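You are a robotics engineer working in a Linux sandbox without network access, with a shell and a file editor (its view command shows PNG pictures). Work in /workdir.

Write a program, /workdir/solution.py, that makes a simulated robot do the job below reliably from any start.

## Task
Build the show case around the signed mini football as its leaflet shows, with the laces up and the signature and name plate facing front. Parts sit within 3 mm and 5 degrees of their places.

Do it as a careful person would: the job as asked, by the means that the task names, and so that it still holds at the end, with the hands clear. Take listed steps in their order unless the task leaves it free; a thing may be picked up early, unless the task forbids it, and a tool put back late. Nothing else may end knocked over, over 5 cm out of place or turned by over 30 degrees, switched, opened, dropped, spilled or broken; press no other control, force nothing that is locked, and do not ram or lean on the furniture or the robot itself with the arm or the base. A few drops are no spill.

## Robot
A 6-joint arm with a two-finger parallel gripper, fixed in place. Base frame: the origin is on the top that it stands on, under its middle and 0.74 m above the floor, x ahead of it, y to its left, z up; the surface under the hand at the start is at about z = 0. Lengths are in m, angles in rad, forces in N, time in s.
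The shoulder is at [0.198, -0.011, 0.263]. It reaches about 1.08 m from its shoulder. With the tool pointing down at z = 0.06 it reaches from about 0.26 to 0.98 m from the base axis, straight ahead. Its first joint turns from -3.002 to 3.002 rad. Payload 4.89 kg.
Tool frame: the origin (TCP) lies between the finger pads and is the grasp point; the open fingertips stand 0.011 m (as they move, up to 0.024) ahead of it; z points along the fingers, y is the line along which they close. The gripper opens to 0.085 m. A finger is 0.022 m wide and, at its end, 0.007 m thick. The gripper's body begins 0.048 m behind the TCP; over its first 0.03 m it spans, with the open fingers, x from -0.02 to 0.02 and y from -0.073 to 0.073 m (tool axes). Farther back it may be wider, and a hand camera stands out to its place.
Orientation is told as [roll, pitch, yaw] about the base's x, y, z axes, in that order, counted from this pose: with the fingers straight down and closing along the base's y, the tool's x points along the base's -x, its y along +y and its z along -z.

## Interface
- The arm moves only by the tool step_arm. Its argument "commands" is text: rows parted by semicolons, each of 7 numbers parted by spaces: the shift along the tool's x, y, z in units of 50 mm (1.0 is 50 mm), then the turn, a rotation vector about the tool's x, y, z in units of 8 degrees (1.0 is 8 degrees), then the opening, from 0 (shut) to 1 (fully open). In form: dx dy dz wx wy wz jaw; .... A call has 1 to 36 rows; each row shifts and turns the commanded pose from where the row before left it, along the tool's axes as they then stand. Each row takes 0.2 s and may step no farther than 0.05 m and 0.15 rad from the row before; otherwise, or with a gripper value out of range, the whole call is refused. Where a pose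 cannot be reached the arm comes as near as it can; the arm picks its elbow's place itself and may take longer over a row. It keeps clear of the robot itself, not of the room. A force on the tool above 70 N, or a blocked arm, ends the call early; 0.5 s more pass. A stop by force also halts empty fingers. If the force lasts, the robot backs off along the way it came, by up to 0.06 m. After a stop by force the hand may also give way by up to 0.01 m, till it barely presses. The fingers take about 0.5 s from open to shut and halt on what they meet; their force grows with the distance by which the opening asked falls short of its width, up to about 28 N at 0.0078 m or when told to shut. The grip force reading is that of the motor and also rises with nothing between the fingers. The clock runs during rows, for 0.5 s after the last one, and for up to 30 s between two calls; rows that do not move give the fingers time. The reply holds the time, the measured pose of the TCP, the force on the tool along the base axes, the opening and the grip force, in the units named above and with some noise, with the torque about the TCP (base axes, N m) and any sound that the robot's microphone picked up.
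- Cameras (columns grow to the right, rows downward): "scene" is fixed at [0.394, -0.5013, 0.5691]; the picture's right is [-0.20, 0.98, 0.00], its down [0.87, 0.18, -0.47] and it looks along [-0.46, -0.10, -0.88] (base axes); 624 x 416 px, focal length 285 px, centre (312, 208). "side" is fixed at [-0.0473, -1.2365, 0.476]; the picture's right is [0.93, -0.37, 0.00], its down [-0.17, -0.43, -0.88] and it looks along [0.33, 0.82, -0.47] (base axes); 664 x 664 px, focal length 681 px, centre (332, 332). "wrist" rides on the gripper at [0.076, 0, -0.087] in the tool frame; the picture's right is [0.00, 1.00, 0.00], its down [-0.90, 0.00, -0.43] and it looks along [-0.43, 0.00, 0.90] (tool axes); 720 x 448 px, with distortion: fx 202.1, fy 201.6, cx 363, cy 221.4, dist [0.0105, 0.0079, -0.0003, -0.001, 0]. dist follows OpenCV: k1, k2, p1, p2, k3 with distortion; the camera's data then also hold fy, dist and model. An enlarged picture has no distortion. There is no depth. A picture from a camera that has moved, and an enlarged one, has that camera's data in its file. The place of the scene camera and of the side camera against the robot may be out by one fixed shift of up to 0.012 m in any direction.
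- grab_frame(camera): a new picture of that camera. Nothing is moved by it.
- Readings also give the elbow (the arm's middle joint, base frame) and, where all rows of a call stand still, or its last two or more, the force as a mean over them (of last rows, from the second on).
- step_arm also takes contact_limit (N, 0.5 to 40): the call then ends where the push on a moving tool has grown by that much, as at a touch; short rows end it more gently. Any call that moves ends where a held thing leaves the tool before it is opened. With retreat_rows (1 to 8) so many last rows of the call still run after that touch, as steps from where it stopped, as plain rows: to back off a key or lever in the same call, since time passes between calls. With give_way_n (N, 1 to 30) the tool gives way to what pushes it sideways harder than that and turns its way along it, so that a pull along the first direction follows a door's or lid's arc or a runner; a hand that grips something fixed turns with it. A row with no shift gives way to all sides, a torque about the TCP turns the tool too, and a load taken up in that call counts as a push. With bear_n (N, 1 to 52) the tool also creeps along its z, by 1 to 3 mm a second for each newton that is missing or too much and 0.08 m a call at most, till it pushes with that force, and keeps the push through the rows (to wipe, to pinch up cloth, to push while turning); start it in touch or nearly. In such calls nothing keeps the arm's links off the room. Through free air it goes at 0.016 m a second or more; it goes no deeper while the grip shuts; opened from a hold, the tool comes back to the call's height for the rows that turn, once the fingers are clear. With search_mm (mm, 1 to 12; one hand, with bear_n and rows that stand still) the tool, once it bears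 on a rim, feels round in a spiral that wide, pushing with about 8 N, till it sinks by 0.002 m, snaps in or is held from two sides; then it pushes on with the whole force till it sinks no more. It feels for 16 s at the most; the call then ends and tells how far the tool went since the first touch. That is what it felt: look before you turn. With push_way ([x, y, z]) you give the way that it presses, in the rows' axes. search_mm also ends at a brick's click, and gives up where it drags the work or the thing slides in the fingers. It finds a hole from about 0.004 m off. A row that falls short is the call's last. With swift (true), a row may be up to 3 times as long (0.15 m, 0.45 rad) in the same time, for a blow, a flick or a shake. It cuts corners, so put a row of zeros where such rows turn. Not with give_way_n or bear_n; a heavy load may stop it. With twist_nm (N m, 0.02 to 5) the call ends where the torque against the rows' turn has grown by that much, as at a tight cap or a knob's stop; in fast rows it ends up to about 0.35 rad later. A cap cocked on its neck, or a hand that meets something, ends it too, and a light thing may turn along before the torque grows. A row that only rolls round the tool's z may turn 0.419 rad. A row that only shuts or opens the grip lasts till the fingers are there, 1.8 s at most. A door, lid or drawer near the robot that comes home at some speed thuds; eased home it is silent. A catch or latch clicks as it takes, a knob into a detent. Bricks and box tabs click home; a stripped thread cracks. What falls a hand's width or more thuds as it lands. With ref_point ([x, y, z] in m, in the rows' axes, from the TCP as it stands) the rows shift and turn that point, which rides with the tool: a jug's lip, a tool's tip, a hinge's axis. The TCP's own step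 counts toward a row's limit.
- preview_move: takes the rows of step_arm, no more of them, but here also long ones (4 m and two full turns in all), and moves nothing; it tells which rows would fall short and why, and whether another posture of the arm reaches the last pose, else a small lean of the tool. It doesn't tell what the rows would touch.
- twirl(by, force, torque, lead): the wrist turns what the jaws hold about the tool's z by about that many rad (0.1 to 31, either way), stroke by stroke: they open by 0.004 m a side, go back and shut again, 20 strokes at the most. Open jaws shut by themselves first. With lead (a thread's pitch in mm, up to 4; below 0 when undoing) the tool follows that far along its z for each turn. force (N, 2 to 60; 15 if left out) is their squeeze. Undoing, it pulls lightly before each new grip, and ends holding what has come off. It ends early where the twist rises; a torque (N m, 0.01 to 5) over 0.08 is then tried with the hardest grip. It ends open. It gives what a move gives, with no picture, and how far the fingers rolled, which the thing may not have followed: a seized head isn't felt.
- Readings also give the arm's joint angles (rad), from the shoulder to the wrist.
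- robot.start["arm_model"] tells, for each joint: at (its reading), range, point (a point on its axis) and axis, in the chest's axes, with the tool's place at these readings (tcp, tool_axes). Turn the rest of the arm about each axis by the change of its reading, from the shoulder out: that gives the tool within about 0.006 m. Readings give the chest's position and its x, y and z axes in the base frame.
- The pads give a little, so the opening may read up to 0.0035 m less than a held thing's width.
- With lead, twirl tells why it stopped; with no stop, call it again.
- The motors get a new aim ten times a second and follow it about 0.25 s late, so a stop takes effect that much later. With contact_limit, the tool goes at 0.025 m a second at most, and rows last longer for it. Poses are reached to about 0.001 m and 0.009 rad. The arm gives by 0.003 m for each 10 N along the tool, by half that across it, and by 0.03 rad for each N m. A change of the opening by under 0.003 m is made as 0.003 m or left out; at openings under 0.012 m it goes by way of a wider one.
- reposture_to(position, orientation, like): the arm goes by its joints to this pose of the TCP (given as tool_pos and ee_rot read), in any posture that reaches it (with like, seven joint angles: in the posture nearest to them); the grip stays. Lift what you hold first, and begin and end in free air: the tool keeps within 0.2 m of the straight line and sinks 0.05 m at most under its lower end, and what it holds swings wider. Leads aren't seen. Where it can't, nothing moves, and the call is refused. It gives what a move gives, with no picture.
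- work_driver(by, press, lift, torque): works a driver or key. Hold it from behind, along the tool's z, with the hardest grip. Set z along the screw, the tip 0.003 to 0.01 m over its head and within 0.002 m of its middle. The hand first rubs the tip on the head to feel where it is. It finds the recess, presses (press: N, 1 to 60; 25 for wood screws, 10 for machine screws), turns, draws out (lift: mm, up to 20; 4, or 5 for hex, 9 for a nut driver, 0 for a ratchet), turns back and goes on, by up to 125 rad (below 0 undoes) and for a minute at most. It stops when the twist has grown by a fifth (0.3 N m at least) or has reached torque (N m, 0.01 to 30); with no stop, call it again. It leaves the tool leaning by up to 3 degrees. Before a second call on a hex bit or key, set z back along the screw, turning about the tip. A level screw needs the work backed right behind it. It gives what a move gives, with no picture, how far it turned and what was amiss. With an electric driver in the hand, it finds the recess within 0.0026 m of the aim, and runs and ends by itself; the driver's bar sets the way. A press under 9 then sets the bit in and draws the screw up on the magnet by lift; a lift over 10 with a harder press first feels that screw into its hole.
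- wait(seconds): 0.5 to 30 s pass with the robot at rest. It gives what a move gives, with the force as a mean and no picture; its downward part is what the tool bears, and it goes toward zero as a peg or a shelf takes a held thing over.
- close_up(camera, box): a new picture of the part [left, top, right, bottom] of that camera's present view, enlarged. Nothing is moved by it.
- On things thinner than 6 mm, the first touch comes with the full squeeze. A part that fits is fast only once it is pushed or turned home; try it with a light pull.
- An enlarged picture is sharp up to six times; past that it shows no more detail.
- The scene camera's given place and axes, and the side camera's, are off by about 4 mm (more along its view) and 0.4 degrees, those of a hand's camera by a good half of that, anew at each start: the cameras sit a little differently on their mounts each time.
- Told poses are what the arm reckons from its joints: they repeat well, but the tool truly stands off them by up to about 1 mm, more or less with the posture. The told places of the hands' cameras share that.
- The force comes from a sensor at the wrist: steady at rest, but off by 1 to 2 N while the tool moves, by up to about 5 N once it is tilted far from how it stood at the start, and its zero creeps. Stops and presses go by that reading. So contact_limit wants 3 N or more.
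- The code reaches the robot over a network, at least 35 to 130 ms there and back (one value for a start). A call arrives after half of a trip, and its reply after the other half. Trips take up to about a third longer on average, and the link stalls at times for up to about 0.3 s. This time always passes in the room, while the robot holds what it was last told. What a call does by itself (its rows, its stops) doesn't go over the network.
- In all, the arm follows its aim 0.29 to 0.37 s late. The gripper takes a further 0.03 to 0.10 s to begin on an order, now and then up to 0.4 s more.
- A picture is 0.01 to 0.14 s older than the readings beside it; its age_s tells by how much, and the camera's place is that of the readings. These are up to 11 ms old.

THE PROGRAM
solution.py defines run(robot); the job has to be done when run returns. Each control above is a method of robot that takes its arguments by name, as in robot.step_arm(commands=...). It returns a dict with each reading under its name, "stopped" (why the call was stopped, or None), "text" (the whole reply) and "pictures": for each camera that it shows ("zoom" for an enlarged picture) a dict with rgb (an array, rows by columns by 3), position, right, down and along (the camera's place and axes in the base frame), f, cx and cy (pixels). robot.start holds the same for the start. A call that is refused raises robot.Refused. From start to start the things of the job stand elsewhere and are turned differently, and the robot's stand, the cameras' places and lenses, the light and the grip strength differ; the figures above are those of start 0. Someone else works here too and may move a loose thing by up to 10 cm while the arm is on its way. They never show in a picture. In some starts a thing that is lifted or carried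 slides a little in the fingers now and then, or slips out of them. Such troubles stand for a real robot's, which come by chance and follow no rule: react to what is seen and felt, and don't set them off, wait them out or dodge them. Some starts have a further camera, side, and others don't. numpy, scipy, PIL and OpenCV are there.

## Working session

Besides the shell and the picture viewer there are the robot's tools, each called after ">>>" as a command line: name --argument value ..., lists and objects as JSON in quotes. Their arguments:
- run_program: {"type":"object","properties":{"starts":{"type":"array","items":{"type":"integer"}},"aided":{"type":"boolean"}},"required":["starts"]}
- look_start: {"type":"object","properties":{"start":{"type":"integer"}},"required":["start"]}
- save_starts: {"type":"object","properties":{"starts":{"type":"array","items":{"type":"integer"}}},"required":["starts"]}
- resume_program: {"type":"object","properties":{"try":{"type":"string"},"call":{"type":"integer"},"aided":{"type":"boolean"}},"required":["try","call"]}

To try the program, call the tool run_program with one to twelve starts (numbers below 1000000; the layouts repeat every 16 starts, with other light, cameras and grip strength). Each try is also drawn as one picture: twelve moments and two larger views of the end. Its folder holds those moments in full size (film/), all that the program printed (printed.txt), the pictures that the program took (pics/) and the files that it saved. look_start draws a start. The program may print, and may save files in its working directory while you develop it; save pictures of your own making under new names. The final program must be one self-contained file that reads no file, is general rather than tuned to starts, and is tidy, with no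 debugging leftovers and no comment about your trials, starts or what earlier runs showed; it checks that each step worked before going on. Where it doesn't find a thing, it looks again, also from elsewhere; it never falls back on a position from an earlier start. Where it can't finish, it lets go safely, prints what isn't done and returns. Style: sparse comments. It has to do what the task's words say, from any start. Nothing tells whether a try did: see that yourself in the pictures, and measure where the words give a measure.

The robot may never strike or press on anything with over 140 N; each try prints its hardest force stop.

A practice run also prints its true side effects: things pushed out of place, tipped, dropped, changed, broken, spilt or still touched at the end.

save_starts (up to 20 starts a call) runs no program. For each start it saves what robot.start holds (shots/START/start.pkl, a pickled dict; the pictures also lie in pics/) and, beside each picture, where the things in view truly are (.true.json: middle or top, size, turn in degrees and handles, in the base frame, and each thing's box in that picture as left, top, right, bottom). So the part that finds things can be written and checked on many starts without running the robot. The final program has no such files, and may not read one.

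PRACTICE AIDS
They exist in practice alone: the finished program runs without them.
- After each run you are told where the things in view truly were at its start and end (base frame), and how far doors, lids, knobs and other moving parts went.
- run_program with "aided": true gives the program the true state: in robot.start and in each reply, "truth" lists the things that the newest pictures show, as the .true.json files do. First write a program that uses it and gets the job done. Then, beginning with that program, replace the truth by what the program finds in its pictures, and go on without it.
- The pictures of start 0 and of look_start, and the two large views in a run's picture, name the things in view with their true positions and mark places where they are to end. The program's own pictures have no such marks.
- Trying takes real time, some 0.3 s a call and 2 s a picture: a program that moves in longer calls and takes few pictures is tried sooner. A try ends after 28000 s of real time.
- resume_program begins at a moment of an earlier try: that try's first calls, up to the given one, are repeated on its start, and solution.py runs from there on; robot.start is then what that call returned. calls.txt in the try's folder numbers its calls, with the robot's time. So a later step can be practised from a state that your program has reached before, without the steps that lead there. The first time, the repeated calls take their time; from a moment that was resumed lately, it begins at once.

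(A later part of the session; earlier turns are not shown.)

```bash
cd /workdir && cat src/g_job.py
```

```text
# ---------------------------------------------------------------- what stands where

STATIONS = [(0.22, -0.75), (0.22, -0.45), (0.22, -0.15)]
OUTER_STATIONS = [(0.42, 0.0), (0.42, -0.35), (0.42, -0.7), (0.25, -0.9), (0.0, -0.7), (0.02, -0.4)]
STOCK = {CRADLE: 1, BALL: 1, LID: 1, LONG_PANE: 2, SHORT_PANE: 2, POST: 4, PLATE: 1}
TABLE = [box((0, 0, -50), (2000, 2000, 50))]


class Part:
    def __init__(self, shape, T):
        self.shape, self.pose, self.built_in = shape, T, False
        self.holder = moved(flat(*T[:3, 3], yaw_of(T)), shape.holder)

    def boxes(self):
        return moved(self.pose, self.shape.bulk)

    def outer(self, margin):
        return apply(self.pose, signs(3) * (self.shape.half + margin))


class Bench:
    def __init__(self, camera):
        self.camera, self.arm = camera, camera.arm
        self.parts, self.base, self.boards, self.fixtures = [], None, [], []

    def loose(self, shape):
        return [p for p in self.parts if p.shape is shape and not p.built_in]

    def obstacles(self, part):
        return self.boards + self.fixtures + [b for p in self.parts for b in p.holder + (p.boxes() if p is not part else [])]

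    def looks_at(self, part, views, offset=np.eye(4)):
        cover = [b for p in self.parts for b in p.holder + (moved(p.pose, p.shape.opaque) if p is not part else [])]
        return looks_at(part.shape, [view.behind(cover) for view in views], offset)

    def measure(self, part, views, *args, **options):
        return fit(self.looks_at(part, views), part.pose, *args, **options)

    def sweep_table(self, stations):
        """Views from the stations, beginning at the nearer end, and the area that they show."""
        ends = [np.linalg.norm(self.arm.pose[:2, 3] - stations[k]) for k in (0, -1)]
        views = self.camera.scan(stations if ends[0] < ends[1] else stations[::-1], 0.25)
        return views, np.min(stations, axis=0) - 0.3, np.max(stations, axis=0) + 0.3

    def look_around(self, middle, half=0.17):
        return self.camera.scan([middle - 0.05 * X, middle + 0.05 * X], half), middle[:2] - half, middle[:2] + half

    def survey(self):
        views, low, high = self.sweep_table(STATIONS)
        self.camera.balance(views)
        self.find_base(views, low, high)
        for attempt in range(3):
            if self.calibrate():
                break
            self.find_base(*self.look_around(self.base.pose[:3, 3], 0.22))
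        else:
            raise Trouble("the base cannot be measured")
        for view in views:
            view.frame = view.told @ self.camera.mount
        for quality, T in search(BOARD, views, low, high, 4):
            if quality > 0.2 and clearance(moved(T, BOARD.bulk), self.boards) > -10 * MM:
                self.boards += moved(T, BOARD.bulk)
                views += self.camera.scan([T[:3, 3]], 0.13)
        self.take_stock(views, low, high)

    def find_base(self, *sight):
        for stations in (STATIONS, OUTER_STATIONS, None):
            found = search(BASE, *sight, 2, best=1)
            if found and found[0][0] > 0.2:
                if self.base is None:
                    self.base = Part(BASE, found[0][1])
                    self.base.built_in = True
                    self.parts.append(self.base)
                return self.move_base(found[0][1])
            if stations:
                sight = self.sweep_table(stations)
        raise Trouble("the base is nowhere to be seen")

    def move_base(self, T):
        change = T @ inv(self.base.pose)
        for part in self.parts:
            if part.built_in:
                part.pose = change @ part.pose

    def calibrate(self):
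        base, views, poses = self.base, [], []
        first = yaw_of(self.arm.pose @ DOWN)
        for k, height in enumerate((0.3, 0.3, 0.22, 0.3, 0.22, 0.22)):
            yaw = first + k * math.tau / 6
            eye = apply(flat(*base.pose[:2, 3], 0, yaw), (-0.05, 0.075 * (-1) ** k, height))
            view = self.camera.look_from(eye, base.outer(12 * MM), yaw)
            T, share = self.measure(base, [view], [.01, .01, .004, .01, .01, .1], [.006, .006, .004, 0, 0, .04])
            if share < 0.6:
                return False
            views.append(view)
            poses.append(T)
            self.move_base(flat(*T[:2, 3], BASE.rest, yaw_of(T)))
        self.move_base(self.camera.calibrate(base.pose, poses, views))
        return True

    def take_stock(self, views, low, high):
        """Finds the loose parts within an area anew."""
        self.parts = [p for p in self.parts if p.built_in or (p.pose[:2, 3] < low).any() or (p.pose[:2, 3] > high).any()]
        for shape, count in STOCK.items():
            missing = count - sum(p.shape is shape for p in self.parts)
            for quality, T in search(shape, views, low, high, 3 * missing + 4) if missing else []:
                part, others = Part(shape, T), [b for p in self.parts for b in p.holder + p.boxes()]
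                on_board = not part.holder or clearance(part.holder, self.boards) < 2 * MM
                if missing and quality > (0.24 if on_board else 0.4) and clearance(part.boxes(), others) > -1.5 * MM:
                    self.parts.append(part)
                    missing -= 1

    def fetch(self, shape):
        """The loose part of this shape that is nearest to the base."""
        for stations in (STATIONS, OUTER_STATIONS):
            if not self.loose(shape):
                self.take_stock(*self.sweep_table(stations))
        if not self.loose(shape):
            raise Trouble(f"no {shape.name} is to be seen")
        return min(self.loose(shape), key=lambda p: gap(p.pose, self.base.pose)[0])

    def side_views(self, part):
        """Views of a part from two sides, its front and back where they can be had."""
        x, y = unit(part.pose[:3, :2].T * (1, 1, 0))
        y = y * np.sign(y @ (self.arm.pose[:3, 3] - part.pose[:3, 3]) + 1e-9)
        views = []
        for side in (y, -y, x, -x):
            eye = np.r_[(part.pose[:3, 3] + 0.16 * side)[:2], VIEW_Z]
            if len(views) < 2 and hidden(part.outer(0), eye, STAND).mean() < 0.2:
                with contextlib.suppress(NoViewpoint):
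                    views.append(self.camera.look_from(eye, part.outer(12 * MM)))
        return views

    def inspect(self, part):
        """Measures a part from its sides, and tells its front by the writing."""
        shape, views = part.shape, self.side_views(part)
        tilt = {CRADLE: (.2, .2), POST: (.01, .01)}.get(shape, (.02, .003))
        T, share = self.measure(part, views, [.01, .01, .004, *tilt, .1], [.006, .006, .009, 0, 0, .06], reaches=ROUGH)
        if share < shape.proof:
            raise Trouble(f"the {shape.name} is not where it was")
        if part.holder and abs(T[2, 3] - shape.rest) < 2.5 * MM:
            T[2, 3] = shape.rest
        if shape in (BALL, PLATE):
            marks = [writing(shape, T @ S, views) for S in HALF_TURN]
            marks = [0.055 if mark is None else mark for mark in marks]
            if max(marks) < 1.6 * min(marks):
                raise Trouble(f"the {shape.name} shows no writing")
            T = T @ HALF_TURN[int(np.argmax(marks))]
        part.pose = T

    def measure_base(self):
        """Measures the base and the posts in it from where the hand is; tells whether they are still there."""
        members = [p for p in self.parts if p.built_in and p.shape in (BASE, POST)]
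        view = self.camera.shoot(np.vstack([p.outer(3 * MM) for p in members]))
        looks = [look for p in members for look in self.looks_at(p, [view], inv(self.base.pose) @ p.pose)]
        T, share = fit(looks, self.base.pose, [.003, .003, .0002, 1e-4, 1e-4, .02], [.003, .003, 0, 0, 0, .02])
        if share > 0.35:
            self.move_base(T)
        return share > 0.35


# ---------------------------------------------------------------- the job

class Step:
    """A part's place on the base, how far it goes in after passing the rim, and its play (millimetres)."""

    def __init__(self, shape, at, entry, play, yaw=0):
        self.shape, self.entry, self.play = shape, entry * MM, play * MM
        self.place = flat(*np.array(at) * MM, math.radians(yaw))


STEPS = [Step(CRADLE, (0, CASE_Y, 14), 5, 0.6),
         Step(BALL, (0, CASE_Y, 43.4), 4, 1.0),
         Step(PLATE, (0, SLOT_Y, 16), 8, 0.6),
         *(Step(POST, (i * POST_X, CASE_Y + j * POST_Y, 41.5), 14, 0.45) for i, j in signs(2)),
         *(Step(SHORT_PANE, (i * POST_X, CASE_Y, 48), 75, 0.6, yaw=90) for i in (-1, 1)),
         *(Step(LONG_PANE, (0, CASE_Y + j * POST_Y, 48), 75, 0.6) for j in (1, -1)),
         Step(LID, (0, CASE_Y, 92.4), 9.6, 1.2)]
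LEANS = np.radians([0, 12, -12, 24, -24, 36, -36])
PROBES = np.array([(0, 0), (0, 0), (1, 0), (-1, 0), (0, 1), (0, -1), (2, 0), (-2, 0), (3, 0), (-3, 0)]) * 0.8 * MM
HOVER, MEASURING_HEIGHT = 7 * MM, 40 * MM


class Hold:
    """How a part is gripped: the tool's pose on it, and where it then is in the hand."""

    def __init__(self, part, grasp, width, bite, place):
        self.part, self.grasp, self.width, self.bite, self.place = part, grasp, width, bite, place
        self.in_hand, self.origin = inv(grasp), part.pose
        upright = (part.pose @ grasp)[2, 2] < -0.99
        self.backoff = pose(-(bite + 0.02 if upright else 0.07) * Z)

    def note(self, tool, keep=(1, 1, 1)):
        """Takes the part's measured pose, as far as flat pads let it lie so."""
        slip = inv(tool) @ self.part.pose @ self.grasp
        turns = (1, 1, 1) if self.part.shape in (BALL, LID) else Y
        self.in_hand = pose(slip[:3, 3] * keep, turn_of(slip) * turns) @ inv(self.grasp)


class Job:
    def __init__(self, robot):
        self.arm = Arm(robot)
        self.camera = Camera(robot, self.arm)
        self.bench = Bench(self.camera)
        self.hold, self.done = None, 0

    def holds(self, part, step):
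        """Ways to take a part and put it in, the best first."""
        shape, others, options = part.shape, self.bench.obstacles(part) + TABLE + STAND, []
        for (turn, width, tip, bite), flip, lean in itertools.product(shape.grips, (0, 180), LEANS):
            depth = (bite / 2 - 11 * abs(math.sin(lean))) / math.cos(lean) * MM - fingertip(width * MM)
            grasp = flat(0, 0, (tip + bite / 2) * MM, math.radians(turn + flip)) @ DOWN @ pose(turn=lean * Y)
            grasp = grasp @ pose(depth * Z)
            hand, take = fingers(width * MM + 12 * MM) + PALM + WRIST, part.pose @ grasp
            if not within_limits(take):
                continue
            room = clearance(moved(take, hand), others)
            for S in shape.turns:
                hold = Hold(part, grasp, width * MM, bite * MM, step.place @ S)
                put = self.bench.base.pose @ hold.place @ grasp
                if room > 0 and within_limits(put):
                    rising = [shifted(take @ hold.backoff, z * Z) for z in (0, 0.03, 0.06)]
                    load = hand + moved(hold.in_hand, shape.bulk)
                    least = min(room, clearance(moved(put, hand), others), 4 * MM,
                                *(clearance(moved(T, load), STAND) for T in rising))
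                    turning = abs(swing(self.arm.pose, take)) + abs(swing(take, put))
                    if least > 0:
                        options.append((4 * abs(lean) + 0.1 * turning - least / MM, hold))
        return [hold for _, hold in sorted(options, key=lambda option: option[0])]

    def choose_hold(self, part, step):
        for hold in self.holds(part, step)[:30]:
            take, put = part.pose @ hold.grasp, self.bench.base.pose @ hold.place @ hold.grasp
            above = take @ hold.backoff
            if self.arm.can_follow(route(self.arm.pose, above) + [take, above] + route(above, put)):
                return hold
        raise Trouble(f"no way to grip the {part.shape.name}")

    def take(self, part, step):
        arm, name = self.arm, part.shape.name
        self.bench.inspect(part)
        hold = self.choose_hold(part, step)
        arm.jaw = (hold.width + 12 * MM) / FULL_OPENING
        arm.travel(part.pose @ hold.grasp @ hold.backoff)
        view = self.camera.shoot(part.outer(5 * MM))
        part.pose, share = self.bench.measure(part, [view], [.002, .002, .001, .01, .005, .02], [.002, .002, .002, 0, 0, 0])
        if share < part.shape.proof - 0.1:
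            raise Trouble(f"the {name} is not where it was")
        if arm.follow([part.pose @ hold.grasp], step=5 * MM, rest=2, contact_limit=6):
            arm.go(arm.pose @ hold.backoff, step=10 * MM)
            raise Trouble(f"the fingers met something at the {name}")
        arm.grip(0)
        if abs(arm.width - hold.width + 0.5 * MM) > 2 * MM:
            self.let_go()
            raise Trouble(f"the fingers missed the {name}")
        self.hold = hold
        hold.note(arm.pose, keep=(1, 0, 1))
        hold.origin = arm.pose @ hold.in_hand
        arm.go(shifted(arm.pose, 22 * MM * Z), shifted(arm.pose @ hold.backoff, 22 * MM * Z), step=8 * MM)

    def still_held(self):
        return self.hold is not None and self.arm.width > 0.5 * self.hold.width

    def measure_held(self, turn=0.06):
        """Measures the part in the hand, where it may have slid down and turned between the pads."""
        arm, hold, part = self.arm, self.hold, self.hold.part
        held = arm.pose @ hold.in_hand
        starts = [shifted(held, -slide * Z) for slide in np.arange(0, hold.bite, 6 * MM)]
        view = self.camera.shoot(np.vstack([apply(T, signs(3) * (part.shape.half + 6 * MM)) for T in starts]))
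        pads = flat(*apply(arm.pose, (fingertip(arm.width) - hold.bite / 2) * Z), yaw_of(arm.pose @ DOWN))
        loose = 0.02 if part.shape in (BALL, LID) else 0.001
        prior, spans = [.0004, .001, .004, loose, .001 + turn / 3, loose], [0, .001, .0035, 0, turn, 0]
        T, share = best_of(fit(self.bench.looks_at(part, [view]), T, prior, spans, pads) for T in starts)
        part.pose = T
        if share < 0.3 or not self.still_held():
            raise Trouble(f"the {part.shape.name} does not sit in the hand")
        hold.note(arm.pose)

    def let_go(self):
        self.hold = None
        self.arm.grip(self.arm.width + 10 * MM)
        self.arm.go(shifted(self.arm.pose, 35 * MM * Z), step=10 * MM)

    def seat(self, goal, entry, play, aside):
        """One attempt at lowering the held part to the goal; tells whether it got there, else lifts it clear."""
        arm, hold = self.arm, self.hold

        def short():
            return (arm.pose @ hold.in_hand)[2, 3] - goal[2, 3]

        across = unit(arm.pose[:3, 1] * (1, 1, 0))
        over = shifted(goal @ inv(hold.in_hand), aside[0] * np.cross(across, Z) + aside[1] * across + (entry + HOVER) * Z)
        feet = apply(hold.in_hand, np.c_[signs(2), -np.ones(4)] * hold.part.shape.half)
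        free = not arm.follow([over], step=5 * MM, contact_limit=4)
        free = free and arm.settle(over, feet, 0.45 * play) and not arm.feel_down(HOVER + 3 * MM, 2.5)
        if free and entry > 20 * MM:
            free = not arm.follow([shifted(arm.pose, (12 * MM - short()) * Z)], step=2.5 * MM, contact_limit=4)
        if free:
            arm.feel_down(short() + 5 * MM, 3)
        if short() > 2 * MM:
            self.measure_held(turn=0)
        if short() < 2 * MM:
            hold.part.pose = arm.pose @ hold.in_hand
            return True
        arm.go(shifted(arm.pose, max(entry + MEASURING_HEIGHT - short(), 0) * Z), step=8 * MM)
        return False

    def put(self, step):
        bench, hold, part = self.bench, self.hold, self.hold.part
        self.arm.travel(shifted(bench.base.pose @ hold.place, (step.entry + MEASURING_HEIGHT) * Z) @ inv(hold.in_hand))
        for aside in PROBES:
            self.measure_held()
            if not bench.measure_base():
                raise BaseMoved("the base is not where it was")
            if self.seat(bench.base.pose @ hold.place, step.entry, step.play, aside):
                break
        else:
            raise Trouble(f"the {part.shape.name} does not go in")
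        part.holder, bench.fixtures = [], bench.fixtures + part.holder
        self.let_go()
        self.check(part, hold.place)

    def check(self, part, place):
        """Counts a part as built in if it is seen at its place."""
        bench = self.bench
        bench.measure_base()
        part.pose = bench.base.pose @ place
        for look in (lambda: [self.camera.shoot(part.outer(5 * MM))], lambda: bench.side_views(part)):
            T, share = bench.measure(part, look(), [.002, .002, .003, .02, .02, .03], [.002, .002, .006, 0, 0, 0])
            distance, angle = gap(T, part.pose)
            if share > 0.45 and distance < 2.5 * MM and angle < math.radians(4):
                part.pose, part.built_in = shifted(part.pose, (T - part.pose)[:3, 3] * (.5, .5, 0)), True
                return
        raise Trouble(f"the {part.shape.name} is not in its place")

    def put_back(self):
        """Sets a held part down where it was taken."""
        hold = self.hold
        self.arm.travel(shifted(hold.origin, (14 * MM + MEASURING_HEIGHT) * Z) @ inv(hold.in_hand))
        for aside in PROBES:
            with contextlib.suppress(Trouble):
                self.measure_held()
                if self.seat(hold.origin, 14 * MM, 0.6 * MM, aside):
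                    break
        else:
            self.arm.feel_down(20 * MM + MEASURING_HEIGHT, 3)
        self.let_go()

    def recover(self, part):
        """Empties the hand and looks again where a part was last."""
        if self.still_held():
            self.put_back()
        elif self.hold:
            part.pose = self.arm.pose @ self.hold.in_hand
            self.let_go()
        self.bench.take_stock(*self.bench.look_around(part.pose[:3, 3]))

    def build(self):
        self.bench.survey()
        for step in STEPS:
            for attempt in range(5):
                part = self.bench.fetch(step.shape)
                try:
                    self.take(part, step)
                    self.put(step)
                    break
                except Trouble as trouble:
                    print(f"trying again: {trouble}")
                    self.recover(part)
                    if isinstance(trouble, BaseMoved):
                        self.bench.find_base(*self.bench.look_around(self.bench.base.pose[:3, 3], 0.22))
            else:
                raise Trouble(f"the {step.shape.name} failed too often")
            self.done += 1

    def withdraw(self):
        with contextlib.suppress(Trouble):
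            if self.still_held():
                self.put_back()
        with contextlib.suppress(Trouble):
            self.arm.go(shifted(self.arm.pose, max(0.0, TRAVEL_Z + 0.04 - self.arm.pose[2, 3]) * Z))


def run(robot):
    job = Job(robot)
    try:
        job.build()
        print("the show case is built")
    except (Trouble, robot.Refused) as trouble:
        print(f"stopped: {trouble}; not built in: {', '.join(step.shape.name for step in STEPS[job.done:])}")
    job.withdraw()
```

```bash
cd /workdir && cat dev_hook.py && cat data.py && cat sm.py && cat slides.py && cat sf.py && cat lg && cat t_post.py && cat ed.py && ls runs | tail -40
```

```text
# ---- practice only
import pickle, traceback, os, inspect as _i, time as _time
np.set_printoptions(precision=2, suppress=True, linewidth=200)
def show(T): return f"{np.round(T[:3,3]*1e3,1)} {np.round(np.degrees(Rotation.from_matrix(T[:3,:3]).as_euler('xyz')),1)}"
_print = print
_logf = []
def print(*a, **k):
    if not _logf: _logf.append(open('log.txt', 'w'))
    _print(*a, file=_logf[0], flush=True)
    if not str(a[0]).startswith(' '): _print(*a)
DEV = dict(truth={}, fits=[], calls=0, job=None, searches=[], log=[], held=[], lines=[])
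def _v(v): return dict(id=v.id, frame=v.frame, cover=v.cover, gains=DEV['job'].camera.gains)
_fit = fit
def fit(looks, T, prior, spans=None, frame=None, **k):
    R, share = _fit(looks, T, prior, spans, frame, **k)
    if not looks: return R, share
    shape = looks[0][0]; views = [l[2] for l in looks if l[0] is shape]
    who = [f.function for f in _i.stack(0)[1:7] if f.function not in ('measure', '<lambda>', '<genexpr>', 'best_of', '<listcomp>')][0]
    if who != 'search':
        F = T if frame is None else frame
        tr = [t for t in DEV['truth'].get(DEV['calls'], []) if 'centre' in t and np.linalg.norm(np.array(t['centre']) - R[:3, 3]) < .02 and shape.name.split()[-1] in t['name'] and 'board' not in t['name']]
        if who == 'measure_held': DEV['held'].append(share)
        (DEV['lines'].append if who == 'measure_held' else print)(f"  fit{len(DEV['fits'])} c{DEV['calls']} {who} {shape.name} {share:.2f} by {show(inv(F) @ R @ inv(T) @ F)} -> {show(R)}" + (
              f" ERR {np.round((R[:3,3]-tr[0]['centre']) * 1e3,1)} yaw {tr[0]['yaw']} tilt {tr[0].get('tilt')}" if tr else ''))
        DEV['fits'].append(dict(shape=shape.name, T0=T, T=R, share=share, prior=prior, spans=spans, frame=frame, who=who, k=k, views=[_v(v) for v in views]))
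    return R, share
_search = search
def search(shape, views, low, high, count, *a, **k):
    r = _search(shape, views, low, high, count, *a, **k)
    print(f"  search{len(DEV['searches'])} c{DEV['calls']} {shape.name}", [(round(float(q), 2), *[round(float(x) * 1e3) for x in T[:2, 3]]) for q, T in r[:7]])
    DEV['searches'].append(dict(shape=shape.name, views=[_v(v) for v in views], low=low, high=high, count=count, found=r))
    return r
_vinit = View.__init__
def _init(self, picture, *a, **k):
    _vinit(self, picture, *a, **k); self.id = DEV['calls']
View.__init__ = _init
class Spy:
    def __init__(s, robot): s.r = robot; s.start = robot.start; s.Refused = robot.Refused
    def __getattr__(s, name):
        def call(**k):
            DEV['calls'] += 1
            try: r = getattr(s.r, name)(**k)
            except s.Refused as e: print('  REFUSED', DEV['calls'], name, str(e)[:200]); raise
            if r.get('stopped'): print('  STOP', DEV['calls'], r['stopped'], r.get('ft_force'), r.get('tool_pos'))
            if name == 'preview_move' and 'every row is in reach' not in r['text']: print('  PREVIEW', DEV['calls'], r['text'][:300].replace('\n', ' | '))
            if r.get('truth'): DEV['truth'][DEV['calls']] = r['truth']
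            if name == 'step_arm':
                DEV['log'].append((DEV['calls'], k, {a: r.get(a) for a in ('clock','tool_pos','ee_rot','ft_force','torque','grip_width','gripper_force','stopped','joint angles')}))
                for line in r['text'].splitlines():
                    if line.split(':')[0] not in ('clock','tool_pos','ee_rot','ft_force','torque','grip_width','gripper_force','joint angles','elbow','chest position','chest axes','joints allow a turn about the tool\'s z of') and 'mean' not in line: print('  TEXT', DEV['calls'], line[:200])
            return r
        return call
_settle = Arm.settle
def settle(self, goal, points, tolerance):
    n = DEV['calls']; r = _settle(self, goal, points, tolerance)
    off = (apply(self.pose, points) - apply(goal, points))
    print(f"  settle {r} {DEV['calls']-n} calls, off {np.round(off.mean(0)*1e3,2)} max {np.linalg.norm(off[:,:2],axis=1).max()*1e3:.2f} tilt {np.round(turn_of(goal@inv(self.pose))*1e3,1)}")
    return r
Arm.settle = settle
_feel = Arm.feel_down
def feel(self, distance, limit):
    z = self.pose[2, 3]; n = len(DEV['log']); r = _feel(self, distance, limit); h = DEV['job'].hold
    print(f"  feel c{DEV['calls']} {distance*1e3:.1f} -> {r} went {(z-self.pose[2,3])*1e3:.1f}", [tuple(l[2]['ft_force']) for l in DEV['log'][n-1:]][-3:],
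          'rel', show(inv(DEV['job'].bench.base.pose @ h.place) @ self.pose @ h.in_hand) if h else '')
    return r
Arm.feel_down = feel
_grip = Arm.grip
def grip(self, width):
    _grip(self, width); print(f"  grip c{DEV['calls']} {width*1e3:.1f} -> {self.width*1e3:.1f}", DEV['log'][-1][2]['gripper_force'], self.force, 'tool', show(self.pose @ DOWN), 't', DEV['log'][-1][2]['clock'])
Arm.grip = grip
_mh = Job.measure_held
def measure_held(self, *a, **k):
    DEV['held'], DEV['lines'] = [], []; before = self.arm.pose @ self.hold.in_hand; part = self.hold.part
    try: _mh(self, *a, **k)
    finally:
        if DEV['held']: print(DEV['lines'][int(np.argmax(DEV['held']))], 'slid %.1f' % ((before - part.pose)[2, 3] * 1e3), np.round(DEV['held'], 2))
Job.measure_held = measure_held
_jinit = Job.__init__
def jinit(self, robot): DEV['job'] = self; _jinit(self, robot)
Job.__init__ = jinit
_run = run
def run(robot):
    try: _run(Spy(robot))
    except Exception: print(traceback.format_exc())
    finally:
        try: DEV['end'] = [t for c in ('wrist', 'scene') for t in robot.grab_frame(camera=c).get('truth', [])]
        except Exception: pass
        DEV['mount'] = DEV['job'].camera.mount
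        pickle.dump({k: v for k, v in DEV.items() if k != 'job'}, open('dev.pkl', 'wb'))
        print(' mount', show(DEV['job'].camera.mount), 'gains', DEV['job'].camera.gains, 'calls', DEV['calls'])
from dv import *
import functools
SH={s.name:s for s in (BOARD,BASE,CRADLE,BALL,PLATE,POST,SHORT_PANE,LONG_PANE,LID)}
NAMES = {"show case base": BASE, "ball cradle": CRADLE, "signed mini football": BALL, "grooved post": POST, "long clear pane": LONG_PANE,
         "short clear pane": SHORT_PANE, "show case lid": LID, "name plate": PLATE, "pane board": BOARD, "football board": BOARD}
class Run:
    def __init__(s,d):
        s.d=d if '/' in d else sorted(glob.glob(f'/workdir/runs/{d}'))[-1]; s.D=pickle.load(open(s.d+'/dev.pkl','rb')); s.name=os.path.basename(s.d)
        s.z=sorted(glob.glob(f"{s.d}/pics/*_zoom.png"),key=lambda f:int(os.path.basename(f).split('_')[0]))
        s.ids=[int(l.split()[0]) for l in open(s.d+'/calls.txt') if 'close_up' in l]
        s.fits=s.D['fits']; s.gains=s.fits[-1]['views'][0]['gains'] if s.fits else np.ones(3)
    def view(s,v,gains=None):
        w=View(loadpic(s.z[s.ids.index(v['id'])]),v['gains'] if gains is None else gains,cover=v['cover']); w.frame=v['frame']; return w
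    def views(s,f): return [s.view(v) for v in f['views']]
    def scan(s):
        V=[s.view(v,s.gains) for v in s.D['scan']]
        return V
def runs(pat): return [Run(d) for d in sorted(glob.glob('/workdir/runs/'+pat),key=lambda d:int(d.split('start')[1]))]
from data import *
PL={}
for s in STEPS: PL.setdefault(s.shape,[]).append(s.place)
for d in sorted(glob.glob('/workdir/runs/'+sys.argv[1]),key=lambda d:(d.split('_start')[0],int(d.split('start')[1]))):
    out=[]; 
    for l in open(d+'/log.txt'):
        w=l.replace('[',' ').replace(']',' ').split()
        if not w: continue
        if w[0].startswith('fit') and w[2]=='take': name=''.join(x[0] for x in w[3:w.index('by')-1]) if w[w.index('by')-2]=='pane' else w[w.index('by')-2][:4]
        if w[0]=='grip' and w[2]=='0.0': out.append(' '+name)
        if w[0]=='settle': out.append('.')
        if 'measure_held' in l and 'slid' in l:
            i=w.index('by'); v=[float(x) for x in w[i+1:i+7]]; sl=float(w[w.index('slid')+1])
            if abs(sl)>1.8 or abs(v[4])>1.5: out.append(f"({sl:.0f}"+(f"/{v[4]:.0f}d" if abs(v[4])>1.5 else '')+')')
        if 'STOP' in l: out.append(f"[OUT z{float(w[-1])*1e3:.0f}]" if 'left the tool' in l else '[stop]')
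        if l.startswith('trying again') and 'left the tool' not in l: out.append('<'+l[14:].strip()[:40]+'>')
        if l.startswith(('stopped','Traceback')): out.append(' !!'+l.strip()[:60])
    D=pickle.load(open(d+'/dev.pkl','rb')); E=[]
    for t in D.get('end',[]):
        if t['name'] in NAMES and not any(u['name']==t['name'] and math.dist(u['centre'],t['centre'])<.005 for u in E): E.append(t)
    res=''
    b=[t for t in E if NAMES[t['name']] is BASE]
    if b:
        B=flat(*b[0]['centre'],math.radians(b[0]['yaw'])); worst=[]
        for t in E:
            sh=NAMES[t['name']]
            if sh in PL:
                per=360/len(sh.turns) if sh not in (BALL,PLATE) else 360
                e=min((np.linalg.norm((B@P)[:3,3]-t['centre'])*1e3,abs((t['yaw']-math.degrees(yaw_of(B@P))+per/2)%per-per/2)) for P in PL[sh])
                worst.append((max(e[0]/3,e[1]/5,t.get('tilt',0)/5),sh.name,e,t.get('tilt',0)))
        w=max(worst); res=f"n={len(worst)} worst {w[1]} {w[2][0]:.1f}mm {w[2][1]:.0f}deg tilt {w[3]}"+(' FAIL' if w[0]>1 else '')
    print(os.path.basename(d),D['calls'],res,'\n   ',''.join(out))
from data import *
tot=0;ev=0
for r in runs(sys.argv[1]):
    held=None; out=[]; prev=None; tt=0
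    for c,k,rep in r.D['log']:
        jaw=float(k['commands'].split()[-1]); T=pose(rep['tool_pos'],Rotation.from_euler('xyz',rep['ee_rot']).as_rotvec())@DOWN
        tr=[t for t in r.D['truth'].get(c,[]) if t['name'] in NAMES and 'board' not in t['name'] and 'base' not in t['name']]
        if jaw>0: held=None; continue
        if held is None:
            if not tr: continue
            t=min(tr,key=lambda t:math.dist(t['centre'],apply(T,(0,0,.025)))); held=(t['name'],apply(inv(T),t['centre']),c,rep['clock']); prev=rep; continue
        cand=[t for t in tr if t['name']==held[0]]
        tt+=rep['clock']-prev['clock']
        if cand:
            t=min(cand,key=lambda t:math.dist(t['centre'],apply(T,held[1]))); p=apply(inv(T),t['centre']); d=p-held[1]
            if np.linalg.norm(d)>.0022:
                out.append(f"   {held[0][-10:]} call+{c-held[2]} t+{prev['clock']-held[3]:.0f}..{rep['clock']-held[3]:.0f} d={np.round(d*1e3)} z {prev['tool_pos'][2]*1e3:.0f}->{rep['tool_pos'][2]*1e3:.0f} tilt {t.get('tilt')} {'OUT' if rep['stopped'] else ''}"); held=(held[0],p,*held[2:])
        prev=rep
    print(r.name,'held %.0f s'%tt); print('\n'.join(out)) if out else 0
from data import *
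# sf.py run:fit ... draws the fits
ims=[]
for a in sys.argv[1:]:
    name,ks=a.split(':'); r=Run(name)
    for k in map(int,ks.split(',')):
        f=r.fits[k]
        for v in r.views(f):
            im=draw(v,[(SH[f['shape']],f['T'])],1,1.3); cv2.putText(im,f"{name} {k} {f['who']} {f['share']:.2f}",(5,18),0,.6,(0,255,255),2); ims.append(im)
tile(ims,min(3,len(ims)) if len(ims)!=4 else 2,sc=1 if len(ims)<5 else .85)
#!/bin/bash
grep -v "PREVIEW\|<genexpr>" /workdir/runs/$1/log.txt | sed 's/  */ /g; s/\[ /[/g' | cut -c1-${2:-200}
from data import *
# refit logged post fits with the present code
for name in ('017_start0','017_start2','017_start6'):
    r=Run(name); n=0
    for k,f in enumerate(r.fits):
        if f['shape']=='post' and f['who'] in sys.argv[1:]:
            if f['who']=='measure_held' and r.fits[k-1]['who']!='take': continue
            pr=list(f['prior'])
            if f['who']=='measure_held': pr[4]=.021
            T,s=fit(looks_at(POST,r.views(f)),f['T0'],pr,f['spans'],f['frame'],**f['k'])
            F=f['T0'] if f['frame'] is None else f['frame']
            print(name,k,f['who'],'%.2f -> %.2f'%(f['share'],s),show(inv(F)@f['T']@inv(f['T0'])@F),'|',show(inv(F)@T@inv(f['T0'])@F))
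def sub(f,*pairs):
    f='/workdir/'+f; s=open(f).read()
    for a,b in pairs:
        assert s.count(a)==1,(f,a,s.count(a)); s=s.replace(a,b)
    open(f,'w').write(s)
def between(f,a,b,new):
    f='/workdir/'+f; s=open(f).read(); i=s.index(a); j=s.index(b,i+1) if b else len(s)
    open(f,'w').write(s[:i]+new+s[j:])
007_start0
008_start6
009_start6
010_start0
011_start0
012_start0
013_start17
013_start20
013_start22
013_start25
014_start16
014_start18
014_start19
014_start21
014_start23
014_start24
014_start26
014_start27
014_start28
014_start29
014_start30
014_start31
015_start0
015_start1
015_start6
016_start1
017_start0
017_start1
017_start2
017_start6
018_start0
018_start10
018_start11
018_start12
018_start3
018_start4
018_start5
018_start7
018_start8
018_start9
```

```bash
cd /workdir && python3 sm.py '018_*' && python3 slides.py '018_*' && cat dv.py && ls -a runs/018_start7 && ./lg 018_start7 220 | sed -n 1,75p
```

```text
018_start0 654 n=12 worst lid 1.8mm 0deg tilt 0 
     crad(3). foot. plat. post. post. post. post. sp. sp(-3).(7) lp(5). lp(6). lid.
018_start3 598 n=12 worst lid 1.8mm 0deg tilt 0 
    <the cradle is not where it was> crad. foot. plat. post. post. post. post. sp. sp(22). lp(9). lp. lid[OUT z136] lid.
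018_start4 437 n=12 worst lid 301.5mm 11deg tilt 0 FAIL 
     crad. foot. plat. post. post. post. post[OUT z145]<the post is not where it was><the post is not where it was><the post is not where it was><the post is not where it was> !!stopped: the post failed too often; not built in: post, shor
018_start5 661 n=12 worst lid 1.6mm 0deg tilt 0 
     crad. foot. plat. post. post. post. post. sp(3). sp. lp(11). lp(15). lid.
018_start7 650 n=12 worst name plate 0.6mm 0deg tilt 8 FAIL 
     crad. foot. plat(9). post. post.... post. post. sp(21). sp. lp(2). lp. lid(1/-2d).
018_start8 687 n=12 worst lid 1.6mm 1deg tilt 0 
     crad. foot. plat(3). post(-4/2d).(5). post. post. post..(-1/-2d).. sp. sp. lp(6). lp. lid.
018_start9 802 n=12 worst lid 1.6mm 1deg tilt 0 
     crad(4). foot. plat. post. post. post(9)....... post. sp. sp(-2).(18) lp(8). lp(7). lid.
018_start10 630 n=12 worst lid 1.6mm 0deg tilt 0 
     crad. foot. plat. post. post. post. post. sp. sp. lp(4). lp(9). lid.
018_start11 686 n=12 worst lid 1.8mm 1deg tilt 0 
     crad. foot. plat. post. post. post. post. sp. sp. lp(8). lp(4). lid.
018_start12 633 n=12 worst name plate 0.9mm 0deg tilt 5 
     crad. foot. plat. post. post. post. post. sp. sp. lp(5). lp(4). lid[OUT z103] lid.
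018_start0 held 426 s
   all cradle call+2 t+3..6 d=[0. 0. 2.] z 87->88 tilt 0 
   ooved post call+32 t+40..41 d=[1. 1. 2.] z 95->94 tilt 0 
   clear pane call+2 t+3..6 d=[-0. -0.  4.] z 148->206 tilt 0 
018_start3 held 423 s
   name plate call+9 t+15..16 d=[-1. -0.  2.] z 66->66 tilt 0 
   clear pane call+1 t+0..3 d=[ 1.  1. 22.] z 77->148 tilt 1 
   w case lid call+1 t+0..3 d=[-30.   0.  81.] z 50->136 tilt 0 OUT
018_start4 held 167 s
   ooved post call+2 t+4..6 d=[-11.   1.  54.] z 181->145 tilt 1 OUT
018_start5 held 419 s
018_start7 held 490 s
018_start8 held 429 s
018_start9 held 556 s
   all cradle call+2 t+2..8 d=[-0.  1.  4.] z 83->88 tilt 0 
018_start10 held 428 s
018_start11 held 434 s
018_start12 held 418 s
   name plate call+6 t+12..13 d=[-0. -1.  2.] z 64->65 tilt 0 
   w case lid call+1 t+0..2 d=[-13.   0.  50.] z 52->103 tilt 0 OUT
import glob,json,pickle,os,sys
exec(''.join(open(f).read() for f in sorted(glob.glob('/workdir/src/[a-z]_*.py'))))
np.set_printoptions(precision=2,suppress=True,linewidth=200)
def show(T): return f"{np.round(T[:3,3]*1e3,2)} {np.round(np.degrees(Rotation.from_matrix(T[:3,:3]).as_euler('xyz')),2)}"
def draw(view,items,sc=1,gain=1.0):
    im=np.clip(view.rgb*gain,0,255).astype(np.uint8)[...,::-1].copy()
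    im=cv2.resize(im,None,fx=sc,fy=sc,interpolation=cv2.INTER_CUBIC)
    for shape,T in items:
        e=Edges(shape,T,view,.6*MM)
        if not e.count: continue
        o,s=e.peaks(max(.4*MM,e.pixel)); uv=(view.project(e.points)+.5)*sc-.5
        for p,oo,ss in zip(uv,o,s):
            ok=abs(oo)<max(.35*MM,.8*e.pixel) and ss>.2
            cv2.circle(im,tuple(np.rint(p*16).astype(int)),20,(0,255,0) if ok else (0,0,255),-1,cv2.LINE_AA,4)
    return im
def tile(ims,cols,out='/workdir/pics/m.png',sc=1):
    ims=[cv2.resize(i,None,fx=sc,fy=sc,interpolation=cv2.INTER_AREA) for i in ims] if sc!=1 else ims
    h=max(i.shape[0] for i in ims); w=max(i.shape[1] for i in ims); rows=-(-len(ims)//cols)
    M=np.zeros((rows*h,cols*w,3),np.uint8)
    for k,i in enumerate(ims): M[k//cols*h:k//cols*h+i.shape[0],k%cols*w:k%cols*w+i.shape[1]]=i if i.ndim==3 else i[...,None]
    cv2.imwrite(out,M)
def loadpic(f):
    d={k:(np.array(v) if isinstance(v,list) else v) for k,v in json.load(open(f[:-4]+'.json')).items()}
    d['rgb']=cv2.imread(f)[...,::-1].copy(); return d
.
..
calls.txt
dev.pkl
film
film.png
log.txt
pics
printed.txt
solution.py
 search0 c9 base [(0.91, 264, -410), (0.1, 253, -479)]
 fit0 c12 calibrate base 1.00 by [0.4 -0.1 -2.5] [-0. -0.1 0. ] -> [264.2 -410.6 8.5] [-0. -0.1 -9.2] ERR [0.2 1.4 -2.5] yaw -9.0 tilt 0
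 fit1 c15 calibrate base 0.88 by [-1.1 -0.7 -1.2] [-0.1 0.3 0.1] -> [263. -411. 9.8] [-0.1 0.3 -9.1] ERR [-1. 1. -1.2] yaw -9.0 tilt 0
 fit2 c19 calibrate base 0.90 by [0.2 0.2 -1.2] [-0.3 0.2 -0. ] -> [263.2 -410.9 9.8] [-0.3 0.2 -9.1] ERR [-0.8 1.1 -1.2] yaw -9.0 tilt 0
 fit3 c22 calibrate base 0.85 by [1.1 -0.6 -0.5] [-0.1 -0.3 -0. ] -> [264.2 -411.7 10.5] [-0.1 -0.3 -9.2] ERR [0.2 0.3 -0.5] yaw -9.0 tilt 0
 fit4 c25 calibrate base 0.81 by [-0.1 -0.4 -1.4] [-0.1 -0. -0.1] -> [264. -412. 9.6] [-0.1 -0. -9.2] ERR [0. -0. -1.4] yaw -9.0 tilt 0
 fit5 c28 calibrate base 0.97 by [-0.1 1.2 -1. ] [0.1 -0. 0. ] -> [264.1 -410.8 10. ] [0.1 -0. -9.2] ERR [0.1 1.2 -1. ] yaw -9.0 tilt 0
 search1 c28 board [(0.65, 274, -646), (0.49, 281, -151), (0.08, 411, -136), (0.08, 275, -772)]
 search2 c34 cradle [(0.78, 49, -531), (0.07, 77, -540), (0.06, 21, -520), (0.03, 50, -545), (0.03, 60, -500), (0.02, 183, 55), (0.01, 151, 74)]
 search3 c34 football [(0.42, 363, -218), (0.03, 461, -991), (0.02, 382, -208)]
 search4 c34 lid [(0.34, 224, -107), (0.13, 334, -87), (0.11, 319, -720), (0.1, 291, -417), (0.07, 318, -655), (0.05, 464, -714), (0.04, -69, -212)]
 search5 c34 long pane [(0.53, 250, -583), (0.5, 365, -582), (0.08, 188, -565), (0.06, 306, -566)]
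 search6 c34 short pane [(0.47, 188, -583), (0.36, 306, -583), (0.28, 250, -572), (0.28, 365, -566), (0.12, 366, -608), (0.12, 251, -610), (0.05, 249, 131)]
 search7 c34 post [(0.56, 325, -685), (0.4, 225, -747), (0.37, 325, -747), (0.33, 225, -685), (0.23, 130, 69), (0.22, 3, -166), (0.21, 14, -164)]
 search8 c34 name plate [(0.52, 346, -84), (0.39, 198, -586), (0.22, 387, 60), (0.22, 414, 70), (0.12, 345, 51), (0.11, 471, 122), (0.06, 309, 131)]
 fit6 c40 inspect cradle 1.00 by [-0.4 -0.6 -4.8] [0. -0.1 0. ] -> [50. -530. 8.2] [0. -0.1 160. ] ERR [-1. -0. 0.2] yaw 160.0 tilt 0
 fit7 c43 take cradle 1.00 by [-0.4 -0.1 -0.1] [0.4 0. 0.1] -> [50.4 -530.1 8.2] [0.4 -0. 160.1] ERR [-0.6 -0.1 0.2] yaw 160.0 tilt 0
 grip c45 0.0 -> 56.8 19.8 [0. -0.1 0.2] tool [50.7 -529.8 26.2] [0.1 -0.2 -110. ] t 87.8
 fit8 c48 measure_held cradle 0.93 by [0. -0.8 -0. ] [-0. 0.2 -0. ] -> [265.2 -401. 69.4] [-0.1 -0. 170.8] ERR [-0.8 -0. 0.4] yaw 171.0 tilt 0 slid 0.0 [0.93 0.22]
 fit10 c49 measure_base base 0.86 by [-0.1 -0.2 0.3] [0. -0. -0.] -> [263.7 -411.4 11.3] [-0.1 -0. -9.4] ERR [-0.3 0.6 0.3] yaw -9.0 tilt 0
 settle True 4 calls, off [0.23 -0.04 0.33] max 0.31 tilt [-0.6 2. 3. ]
 feel c62 10.0 -> False went 10.0 [(0.0, -0.3, -0.1), (0.2, -0.4, -0.1), (0.5, -0.3, 0.2)] rel [-0.1 -0.4 2.3] [-0.1 0.1 -0.2]
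 feel c66 7.3 -> True went 2.5 [(0.3, -0.1, 0.6), (0.4, 0.0, 2.6), (1.2, 0.4, 6.3)] rel [-0.1 -0.1 -0.2] [0.1 0.1 -0.2]
 grip c67 66.8 -> 67.2 0.1 [0.3 -0.3 0.8] tool [266.2 -401.3 43.2] [0.1 -0.1 -99.5] t 115.4
 fit11 c69 measure_base base 0.92 by [0.1 -0.2 -0. ] [0. 0. -0.] -> [263.8 -411.6 11.3] [-0.1 -0. -9.4] ERR [-0.2 0.4 0.3] yaw -9.0 tilt 0
 fit12 c70 check cradle 0.98 by [-0.1 -0.7 -0. ] [0.3 0.1 0.1] -> [265.7 -401.2 25.3] [0.4 0.1 170.7] ERR [-0.3 0.8 0.3] yaw 171.0 tilt 0
 fit13 c76 inspect football 0.90 by [-0.2 -0.2 0.3] [0. 0. -0.] -> [362.8 -217.9 35.3] [0. 0. 96.9] ERR [-0.2 0.1 0.3] yaw -83.0 tilt 0
 fit14 c79 take football 0.79 by [-0.4 -0. 0.7] [-0. 0.1 0.1] -> [362.7 -217.4 35.7] [-0. 0.1 -83. ] ERR [-0.3 0.6 0.7] yaw -83.0 tilt 0
 grip c81 0.0 -> 51.6 19.6 [0. 0.2 0.1] tool [362.8 -218. 45.1] [0.2 0.2 -82.7] t 132.6
 fit15 c84 measure_held football 0.74 by [0.3 0.2 0.4] [0. 0.6 0.2] -> [265.2 -401.5 98.9] [-0.1 0.6 -9.4] ERR [-0.8 0.5 0.9] yaw -9.0 tilt 0 slid -0.4 [0.74 0.74 0.24 0.16]
 fit19 c85 measure_base base 0.99 by [0.2 0.2 -0.2] [-0. -0. 0.1] -> [264.1 -411.4 11.1] [-0.1 -0. -9.3] ERR [0.1 0.6 0.1] yaw -9.0 tilt 0
 settle True 0 calls, off [0.01 -0.05 0.55] max 0.10 tilt [0.4 2.4 0.8]
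 feel c94 10.0 -> False went 9.5 [(-0.1, -0.4, 0.1), (-0.1, -0.2, -0.1), (0.4, -0.5, 0.1)] rel [-0.1 0. 2. ] [-0. -0. -0.]
 feel c97 7.0 -> True went 1.4 [(0.0, -0.2, -0.1), (0.3, 0.2, 2.9), (0.1, 0.7, 5.6)] rel [-0.2 0. 0.6] [0.1 -0. -0. ]
 grip c98 61.6 -> 61.6 0.1 [0.1 -0.4 0.2] tool [265.7 -401.8 64.2] [0.1 -0.5 -9.2] t 154.7
 fit20 c100 measure_base base 0.99 by [-0. 0.1 0.1] [0. -0. 0.] -> [264.1 -411.3 11.2] [-0.1 -0. -9.3] ERR [0.1 0.7 0.2] yaw -9.0 tilt 0
 fit21 c101 check football 0.76 by [0.2 -0.1 0.6] [0. 0.8 0. ] -> [265.9 -401.6 55.2] [-0.1 0.8 -9.3] ERR [-0.1 0.4 1.2] yaw -9.0 tilt 0
 fit22 c107 inspect name plate 0.98 by [0.2 1. 0.4] [0.2 -0. -0.4] -> [344.6 -84.1 22.4] [0.2 -0. 96.9] ERR [-0.4 -0.1 0.4] yaw -83.0 tilt 0
 fit23 c110 take name plate 0.82 by [0.1 -0.5 -0. ] [0.1 0. 0.5] -> [344.1 -84.3 22. ] [-0.1 0. -82.5] ERR [-0.9 -0.3 -0. ] yaw -83.0 tilt 0
 grip c112 0.0 -> 2.8 15.1 [0.4 0.2 0.1] tool [344.1 -85.3 44. ] [0. -0.1 -82.7] t 173.5
 fit26 c115 measure_held name plate 0.71 by [0. 0.2 3.2] [0. 0.1 -0. ] -> [255.2 -470.5 65.9] [-0.2 0.1 -9.2] ERR [0.2 0.5 -9.1] yaw -9.0 tilt 0 slid 8.8 [0.67 0.7 0.71]
 fit27 c116 measure_base base 1.00 by [-0.1 0.4 0. ] [0. 0. 0.] -> [264.1 -410.9 11.2] [-0.1 -0. -9.3] ERR [0.1 1.1 0.2] yaw -9.0 tilt 0
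 settle True 7 calls, off [0.27 -0.1 -0.36] max 0.30 tilt [1.8 -1.9 -1.1]
 feel c132 10.0 -> False went 9.6 [(0.6, -0.2, 0.0), (0.0, -0.2, -0.2), (0.2, -0.3, 0.3)] rel [0.2 0. 5. ] [-0.1 0.1 0.1]
 feel c140 10.0 -> False went 10.5 [(0.3, 0.0, -0.6), (0.0, 0.3, -0.2), (0.1, 0.0, 0.2)] rel [0.3 0.1 -5.5] [-0.1 0.1 0.1]
 grip c141 12.8 -> 12.8 0.2 [0.2 -0.4 0.5] tool [255.5 -470.9 52.7] [0.1 -0.5 -9.2] t 208.7
 fit28 c143 measure_base base 0.94 by [0. 0.1 -0.1] [0. 0. -0.] -> [264.1 -410.9 11.1] [-0.1 -0. -9.3] ERR [0.1 1.1 0.1] yaw -9.0 tilt 0
 fit29 c144 check name plate 0.97 by [0. 0.5 -0.5] [0.6 0.2 0.4] -> [254.4 -470. 26.6] [0.5 0.1 -8.9] ERR [0.4 1. -0.4] yaw -9.0 tilt 0
 fit30 c152 inspect post 1.00 by [0.5 0.2 0.6] [0. 0.1 -0.4] -> [225.1 -684.4 54.1] [0. 0.1 -1.2] ERR [0.1 0.6 0.1] yaw -90.0 tilt 0
 fit31 c155 take post 1.00 by [0.4 -0. 0.1] [-0.1 0. 0.7] -> [225.5 -684.5 53.6] [-0.1 0.1 -0.4] ERR [0.5 0.5 -0.4] yaw -90.0 tilt 0
 grip c157 0.0 -> 15.2 19.7 [-0.3 -0.2 0.8] tool [225.2 -685.1 91. ] [-0.2 0.2 -0.3] t 226.3
 fit32 c160 measure_held post 0.89 by [0.1 0.6 0.4] [-0. 0.4 0. ] -> [196.4 -434.4 108. ] [-0. 0.5 -9. ] ERR [0.4 0.6 0. ] yaw -99.0 tilt 0 slid -0.4 [0.89 0.76 0.74 0.68 0.61 0.61]
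 fit38 c161 measure_base base 0.86 by [0.8 -0.3 -0.1] [-0. -0. -0.] -> [264.8 -411.3 10.9] [-0.1 -0. -9.3] ERR [0.8 0.7 -0.1] yaw -9.0 tilt 0
 settle True 4 calls, off [0.06 0.22 0.21] max 0.24 tilt [0.3 0.9 1.1]
 feel c174 10.0 -> False went 9.8 [(0.0, -0.3, -0.6), (-0.7, 0.0, 0.6), (-0.7, 0.3, -0.7)] rel [-0.3 0.4 11.4] [-0. 0.1 -0.2]
 feel c184 16.4 -> True went 11.0 [(-0.2, 0.1, -0.2), (-0.1, 0.2, 0.4), (-0.1, 1.3, 5.9)] rel [0.2 -0.2 0.4] [0.1 -0.1 -0.1]
 grip c185 24.8 -> 25.2 0.0 [-0.1 0.2 0.3] tool [197.4 -436.5 89.9] [-0. -0.4 -9.4] t 259.4
 fit39 c187 measure_base base 0.80 by [0.1 0. -0.1] [0. 0. -0.] -> [264.9 -411.3 10.9] [-0.1 -0. -9.3] ERR [0.9 0.7 -0.1] yaw -9.0 tilt 0
 fit40 c188 check post 1.00 by [-0.1 -0.3 0.5] [0.1 0.2 0.1] -> [197.8 -436.1 53. ] [-0. 0.2 -9.3] ERR [-0.2 -0.1 -0. ] yaw -99.0 tilt 0
 fit41 c198 inspect post 1.00 by [0.3 0.6 1. ] [0. 0.1 -0.2] -> [325. -684.2 54.5] [0. 0.1 -0.3] ERR [-0. 0.8 0.5] yaw -90.0 tilt 0
 fit42 c201 take post 1.00 by [0.5 -0.2 0.1] [-0. 0. 0.2] -> [325.5 -684.4 53.6] [-0. 0.1 -0.1] ERR [0.5 0.6 -0.4] yaw -90.0 tilt 0
 grip c203 0.0 -> 15.2 19.4 [-0.3 -0.5 0.9] tool [325.6 -684.9 91.2] [0.2 0.5 -0.2] t 278.0
 fit43 c206 measure_held post 0.92 by [0.1 0.7 0.4] [-0. 0.1 0. ] -> [212.6 -346.6 105.5] [-0.1 -0.2 -9.2] ERR [0.6 0.4 0.5] yaw -99.0 tilt 0 slid -0.4 [0.92 0.88 0.82 0.68 0.48 0.55]
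 fit49 c207 measure_base base 0.90 by [-0. -0.1 -0.1] [0. 0. 0.1] -> [264.9 -411.4 10.8] [-0.1 -0. -9.3] ERR [0.9 0.6 -0.2] yaw -9.0 tilt 0
 settle True 4 calls, off [0.12 -0.08 -0.32] max 0.15 tilt [0.6 3.1 -0. ]
 feel c219 10.0 -> True went 6.9 [(-0.3, -0.2, 0.0), (0.0, -0.1, 0.0), (0.0, 0.6, 3.0)] rel [0. -0.1 13.8] [-0. -0.1 0. ]
 fit50 c220 measure_held post 1.00 by [-0. -0.1 0.2] [-0. 0. 0.] -> [212.4 -347.3 66.1] [-0.1 -0.1 -9.3] ERR [0.4 0.7 0.1] yaw -99.0 tilt 0 slid -0.2 [1. 0.84 0.83 0.71 0.64 0.62]
 fit56 c222 measure_held post 0.98 by [0. -0. -0.2] [-0. 0.3 0. ] -> [212.5 -347.3 104.5] [-0.1 0.1 -9.3] ERR [0.5 0.7 0.5] yaw -99.0 tilt 0 slid 0.2 [0.98 0.85 0.72 0.68 0.51 0.59]
 fit62 c223 measure_base base 0.89 by [0.1 -0. -0.1] [0. 0. -0.] -> [265. -411.4 10.7] [-0.1 -0. -9.3] ERR [1. 0.6 -0.3] yaw -9.0 tilt 0
 settle True 6 calls, off [-0.01 0.01 0.32] max 0.02 tilt [-0.3 -2.3 -0.1]
 feel c237 10.0 -> True went 7.3 [(-0.5, 0.2, 0.0), (-0.5, 0.0, 1.8), (-0.9, 0.2, 2.9)] rel [-0.4 -0. 14. ] [0. 0.3 0. ]
 fit63 c238 measure_held post 0.98 by [0.2 -0.1 -0.2] [-0. -0. 0.] -> [212.4 -347.3 65.9] [-0.1 0.3 -9.3] ERR [0.4 0.7 -0.1] yaw -99.0 tilt 0 slid 0.2 [0.98 0.84 0.82 0.72 0.69 0.64]
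 fit69 c240 measure_held post 0.93 by [0.1 0.1 0. ] [-0. -0. 0.] -> [213.1 -347.1 104.7] [-0.1 0.1 -9.3] ERR [0.1 0.9 0.7] yaw -99.0 tilt 0 slid -0.0 [0.93 0.86 0.69 0.69 0.56 0.54]
 fit75 c241 measure_base base 0.90 by [0.1 -0.1 0.1] [0. 0. 0.] -> [265. -411.6 10.8] [-0.1 -0. -9.3] ERR [1. 0.4 -0.2] yaw -9.0 tilt 0
 settle True 4 calls, off [0.13 -0.19 -0.22] max 0.23 tilt [-1.1 -1.4 0.3]
```

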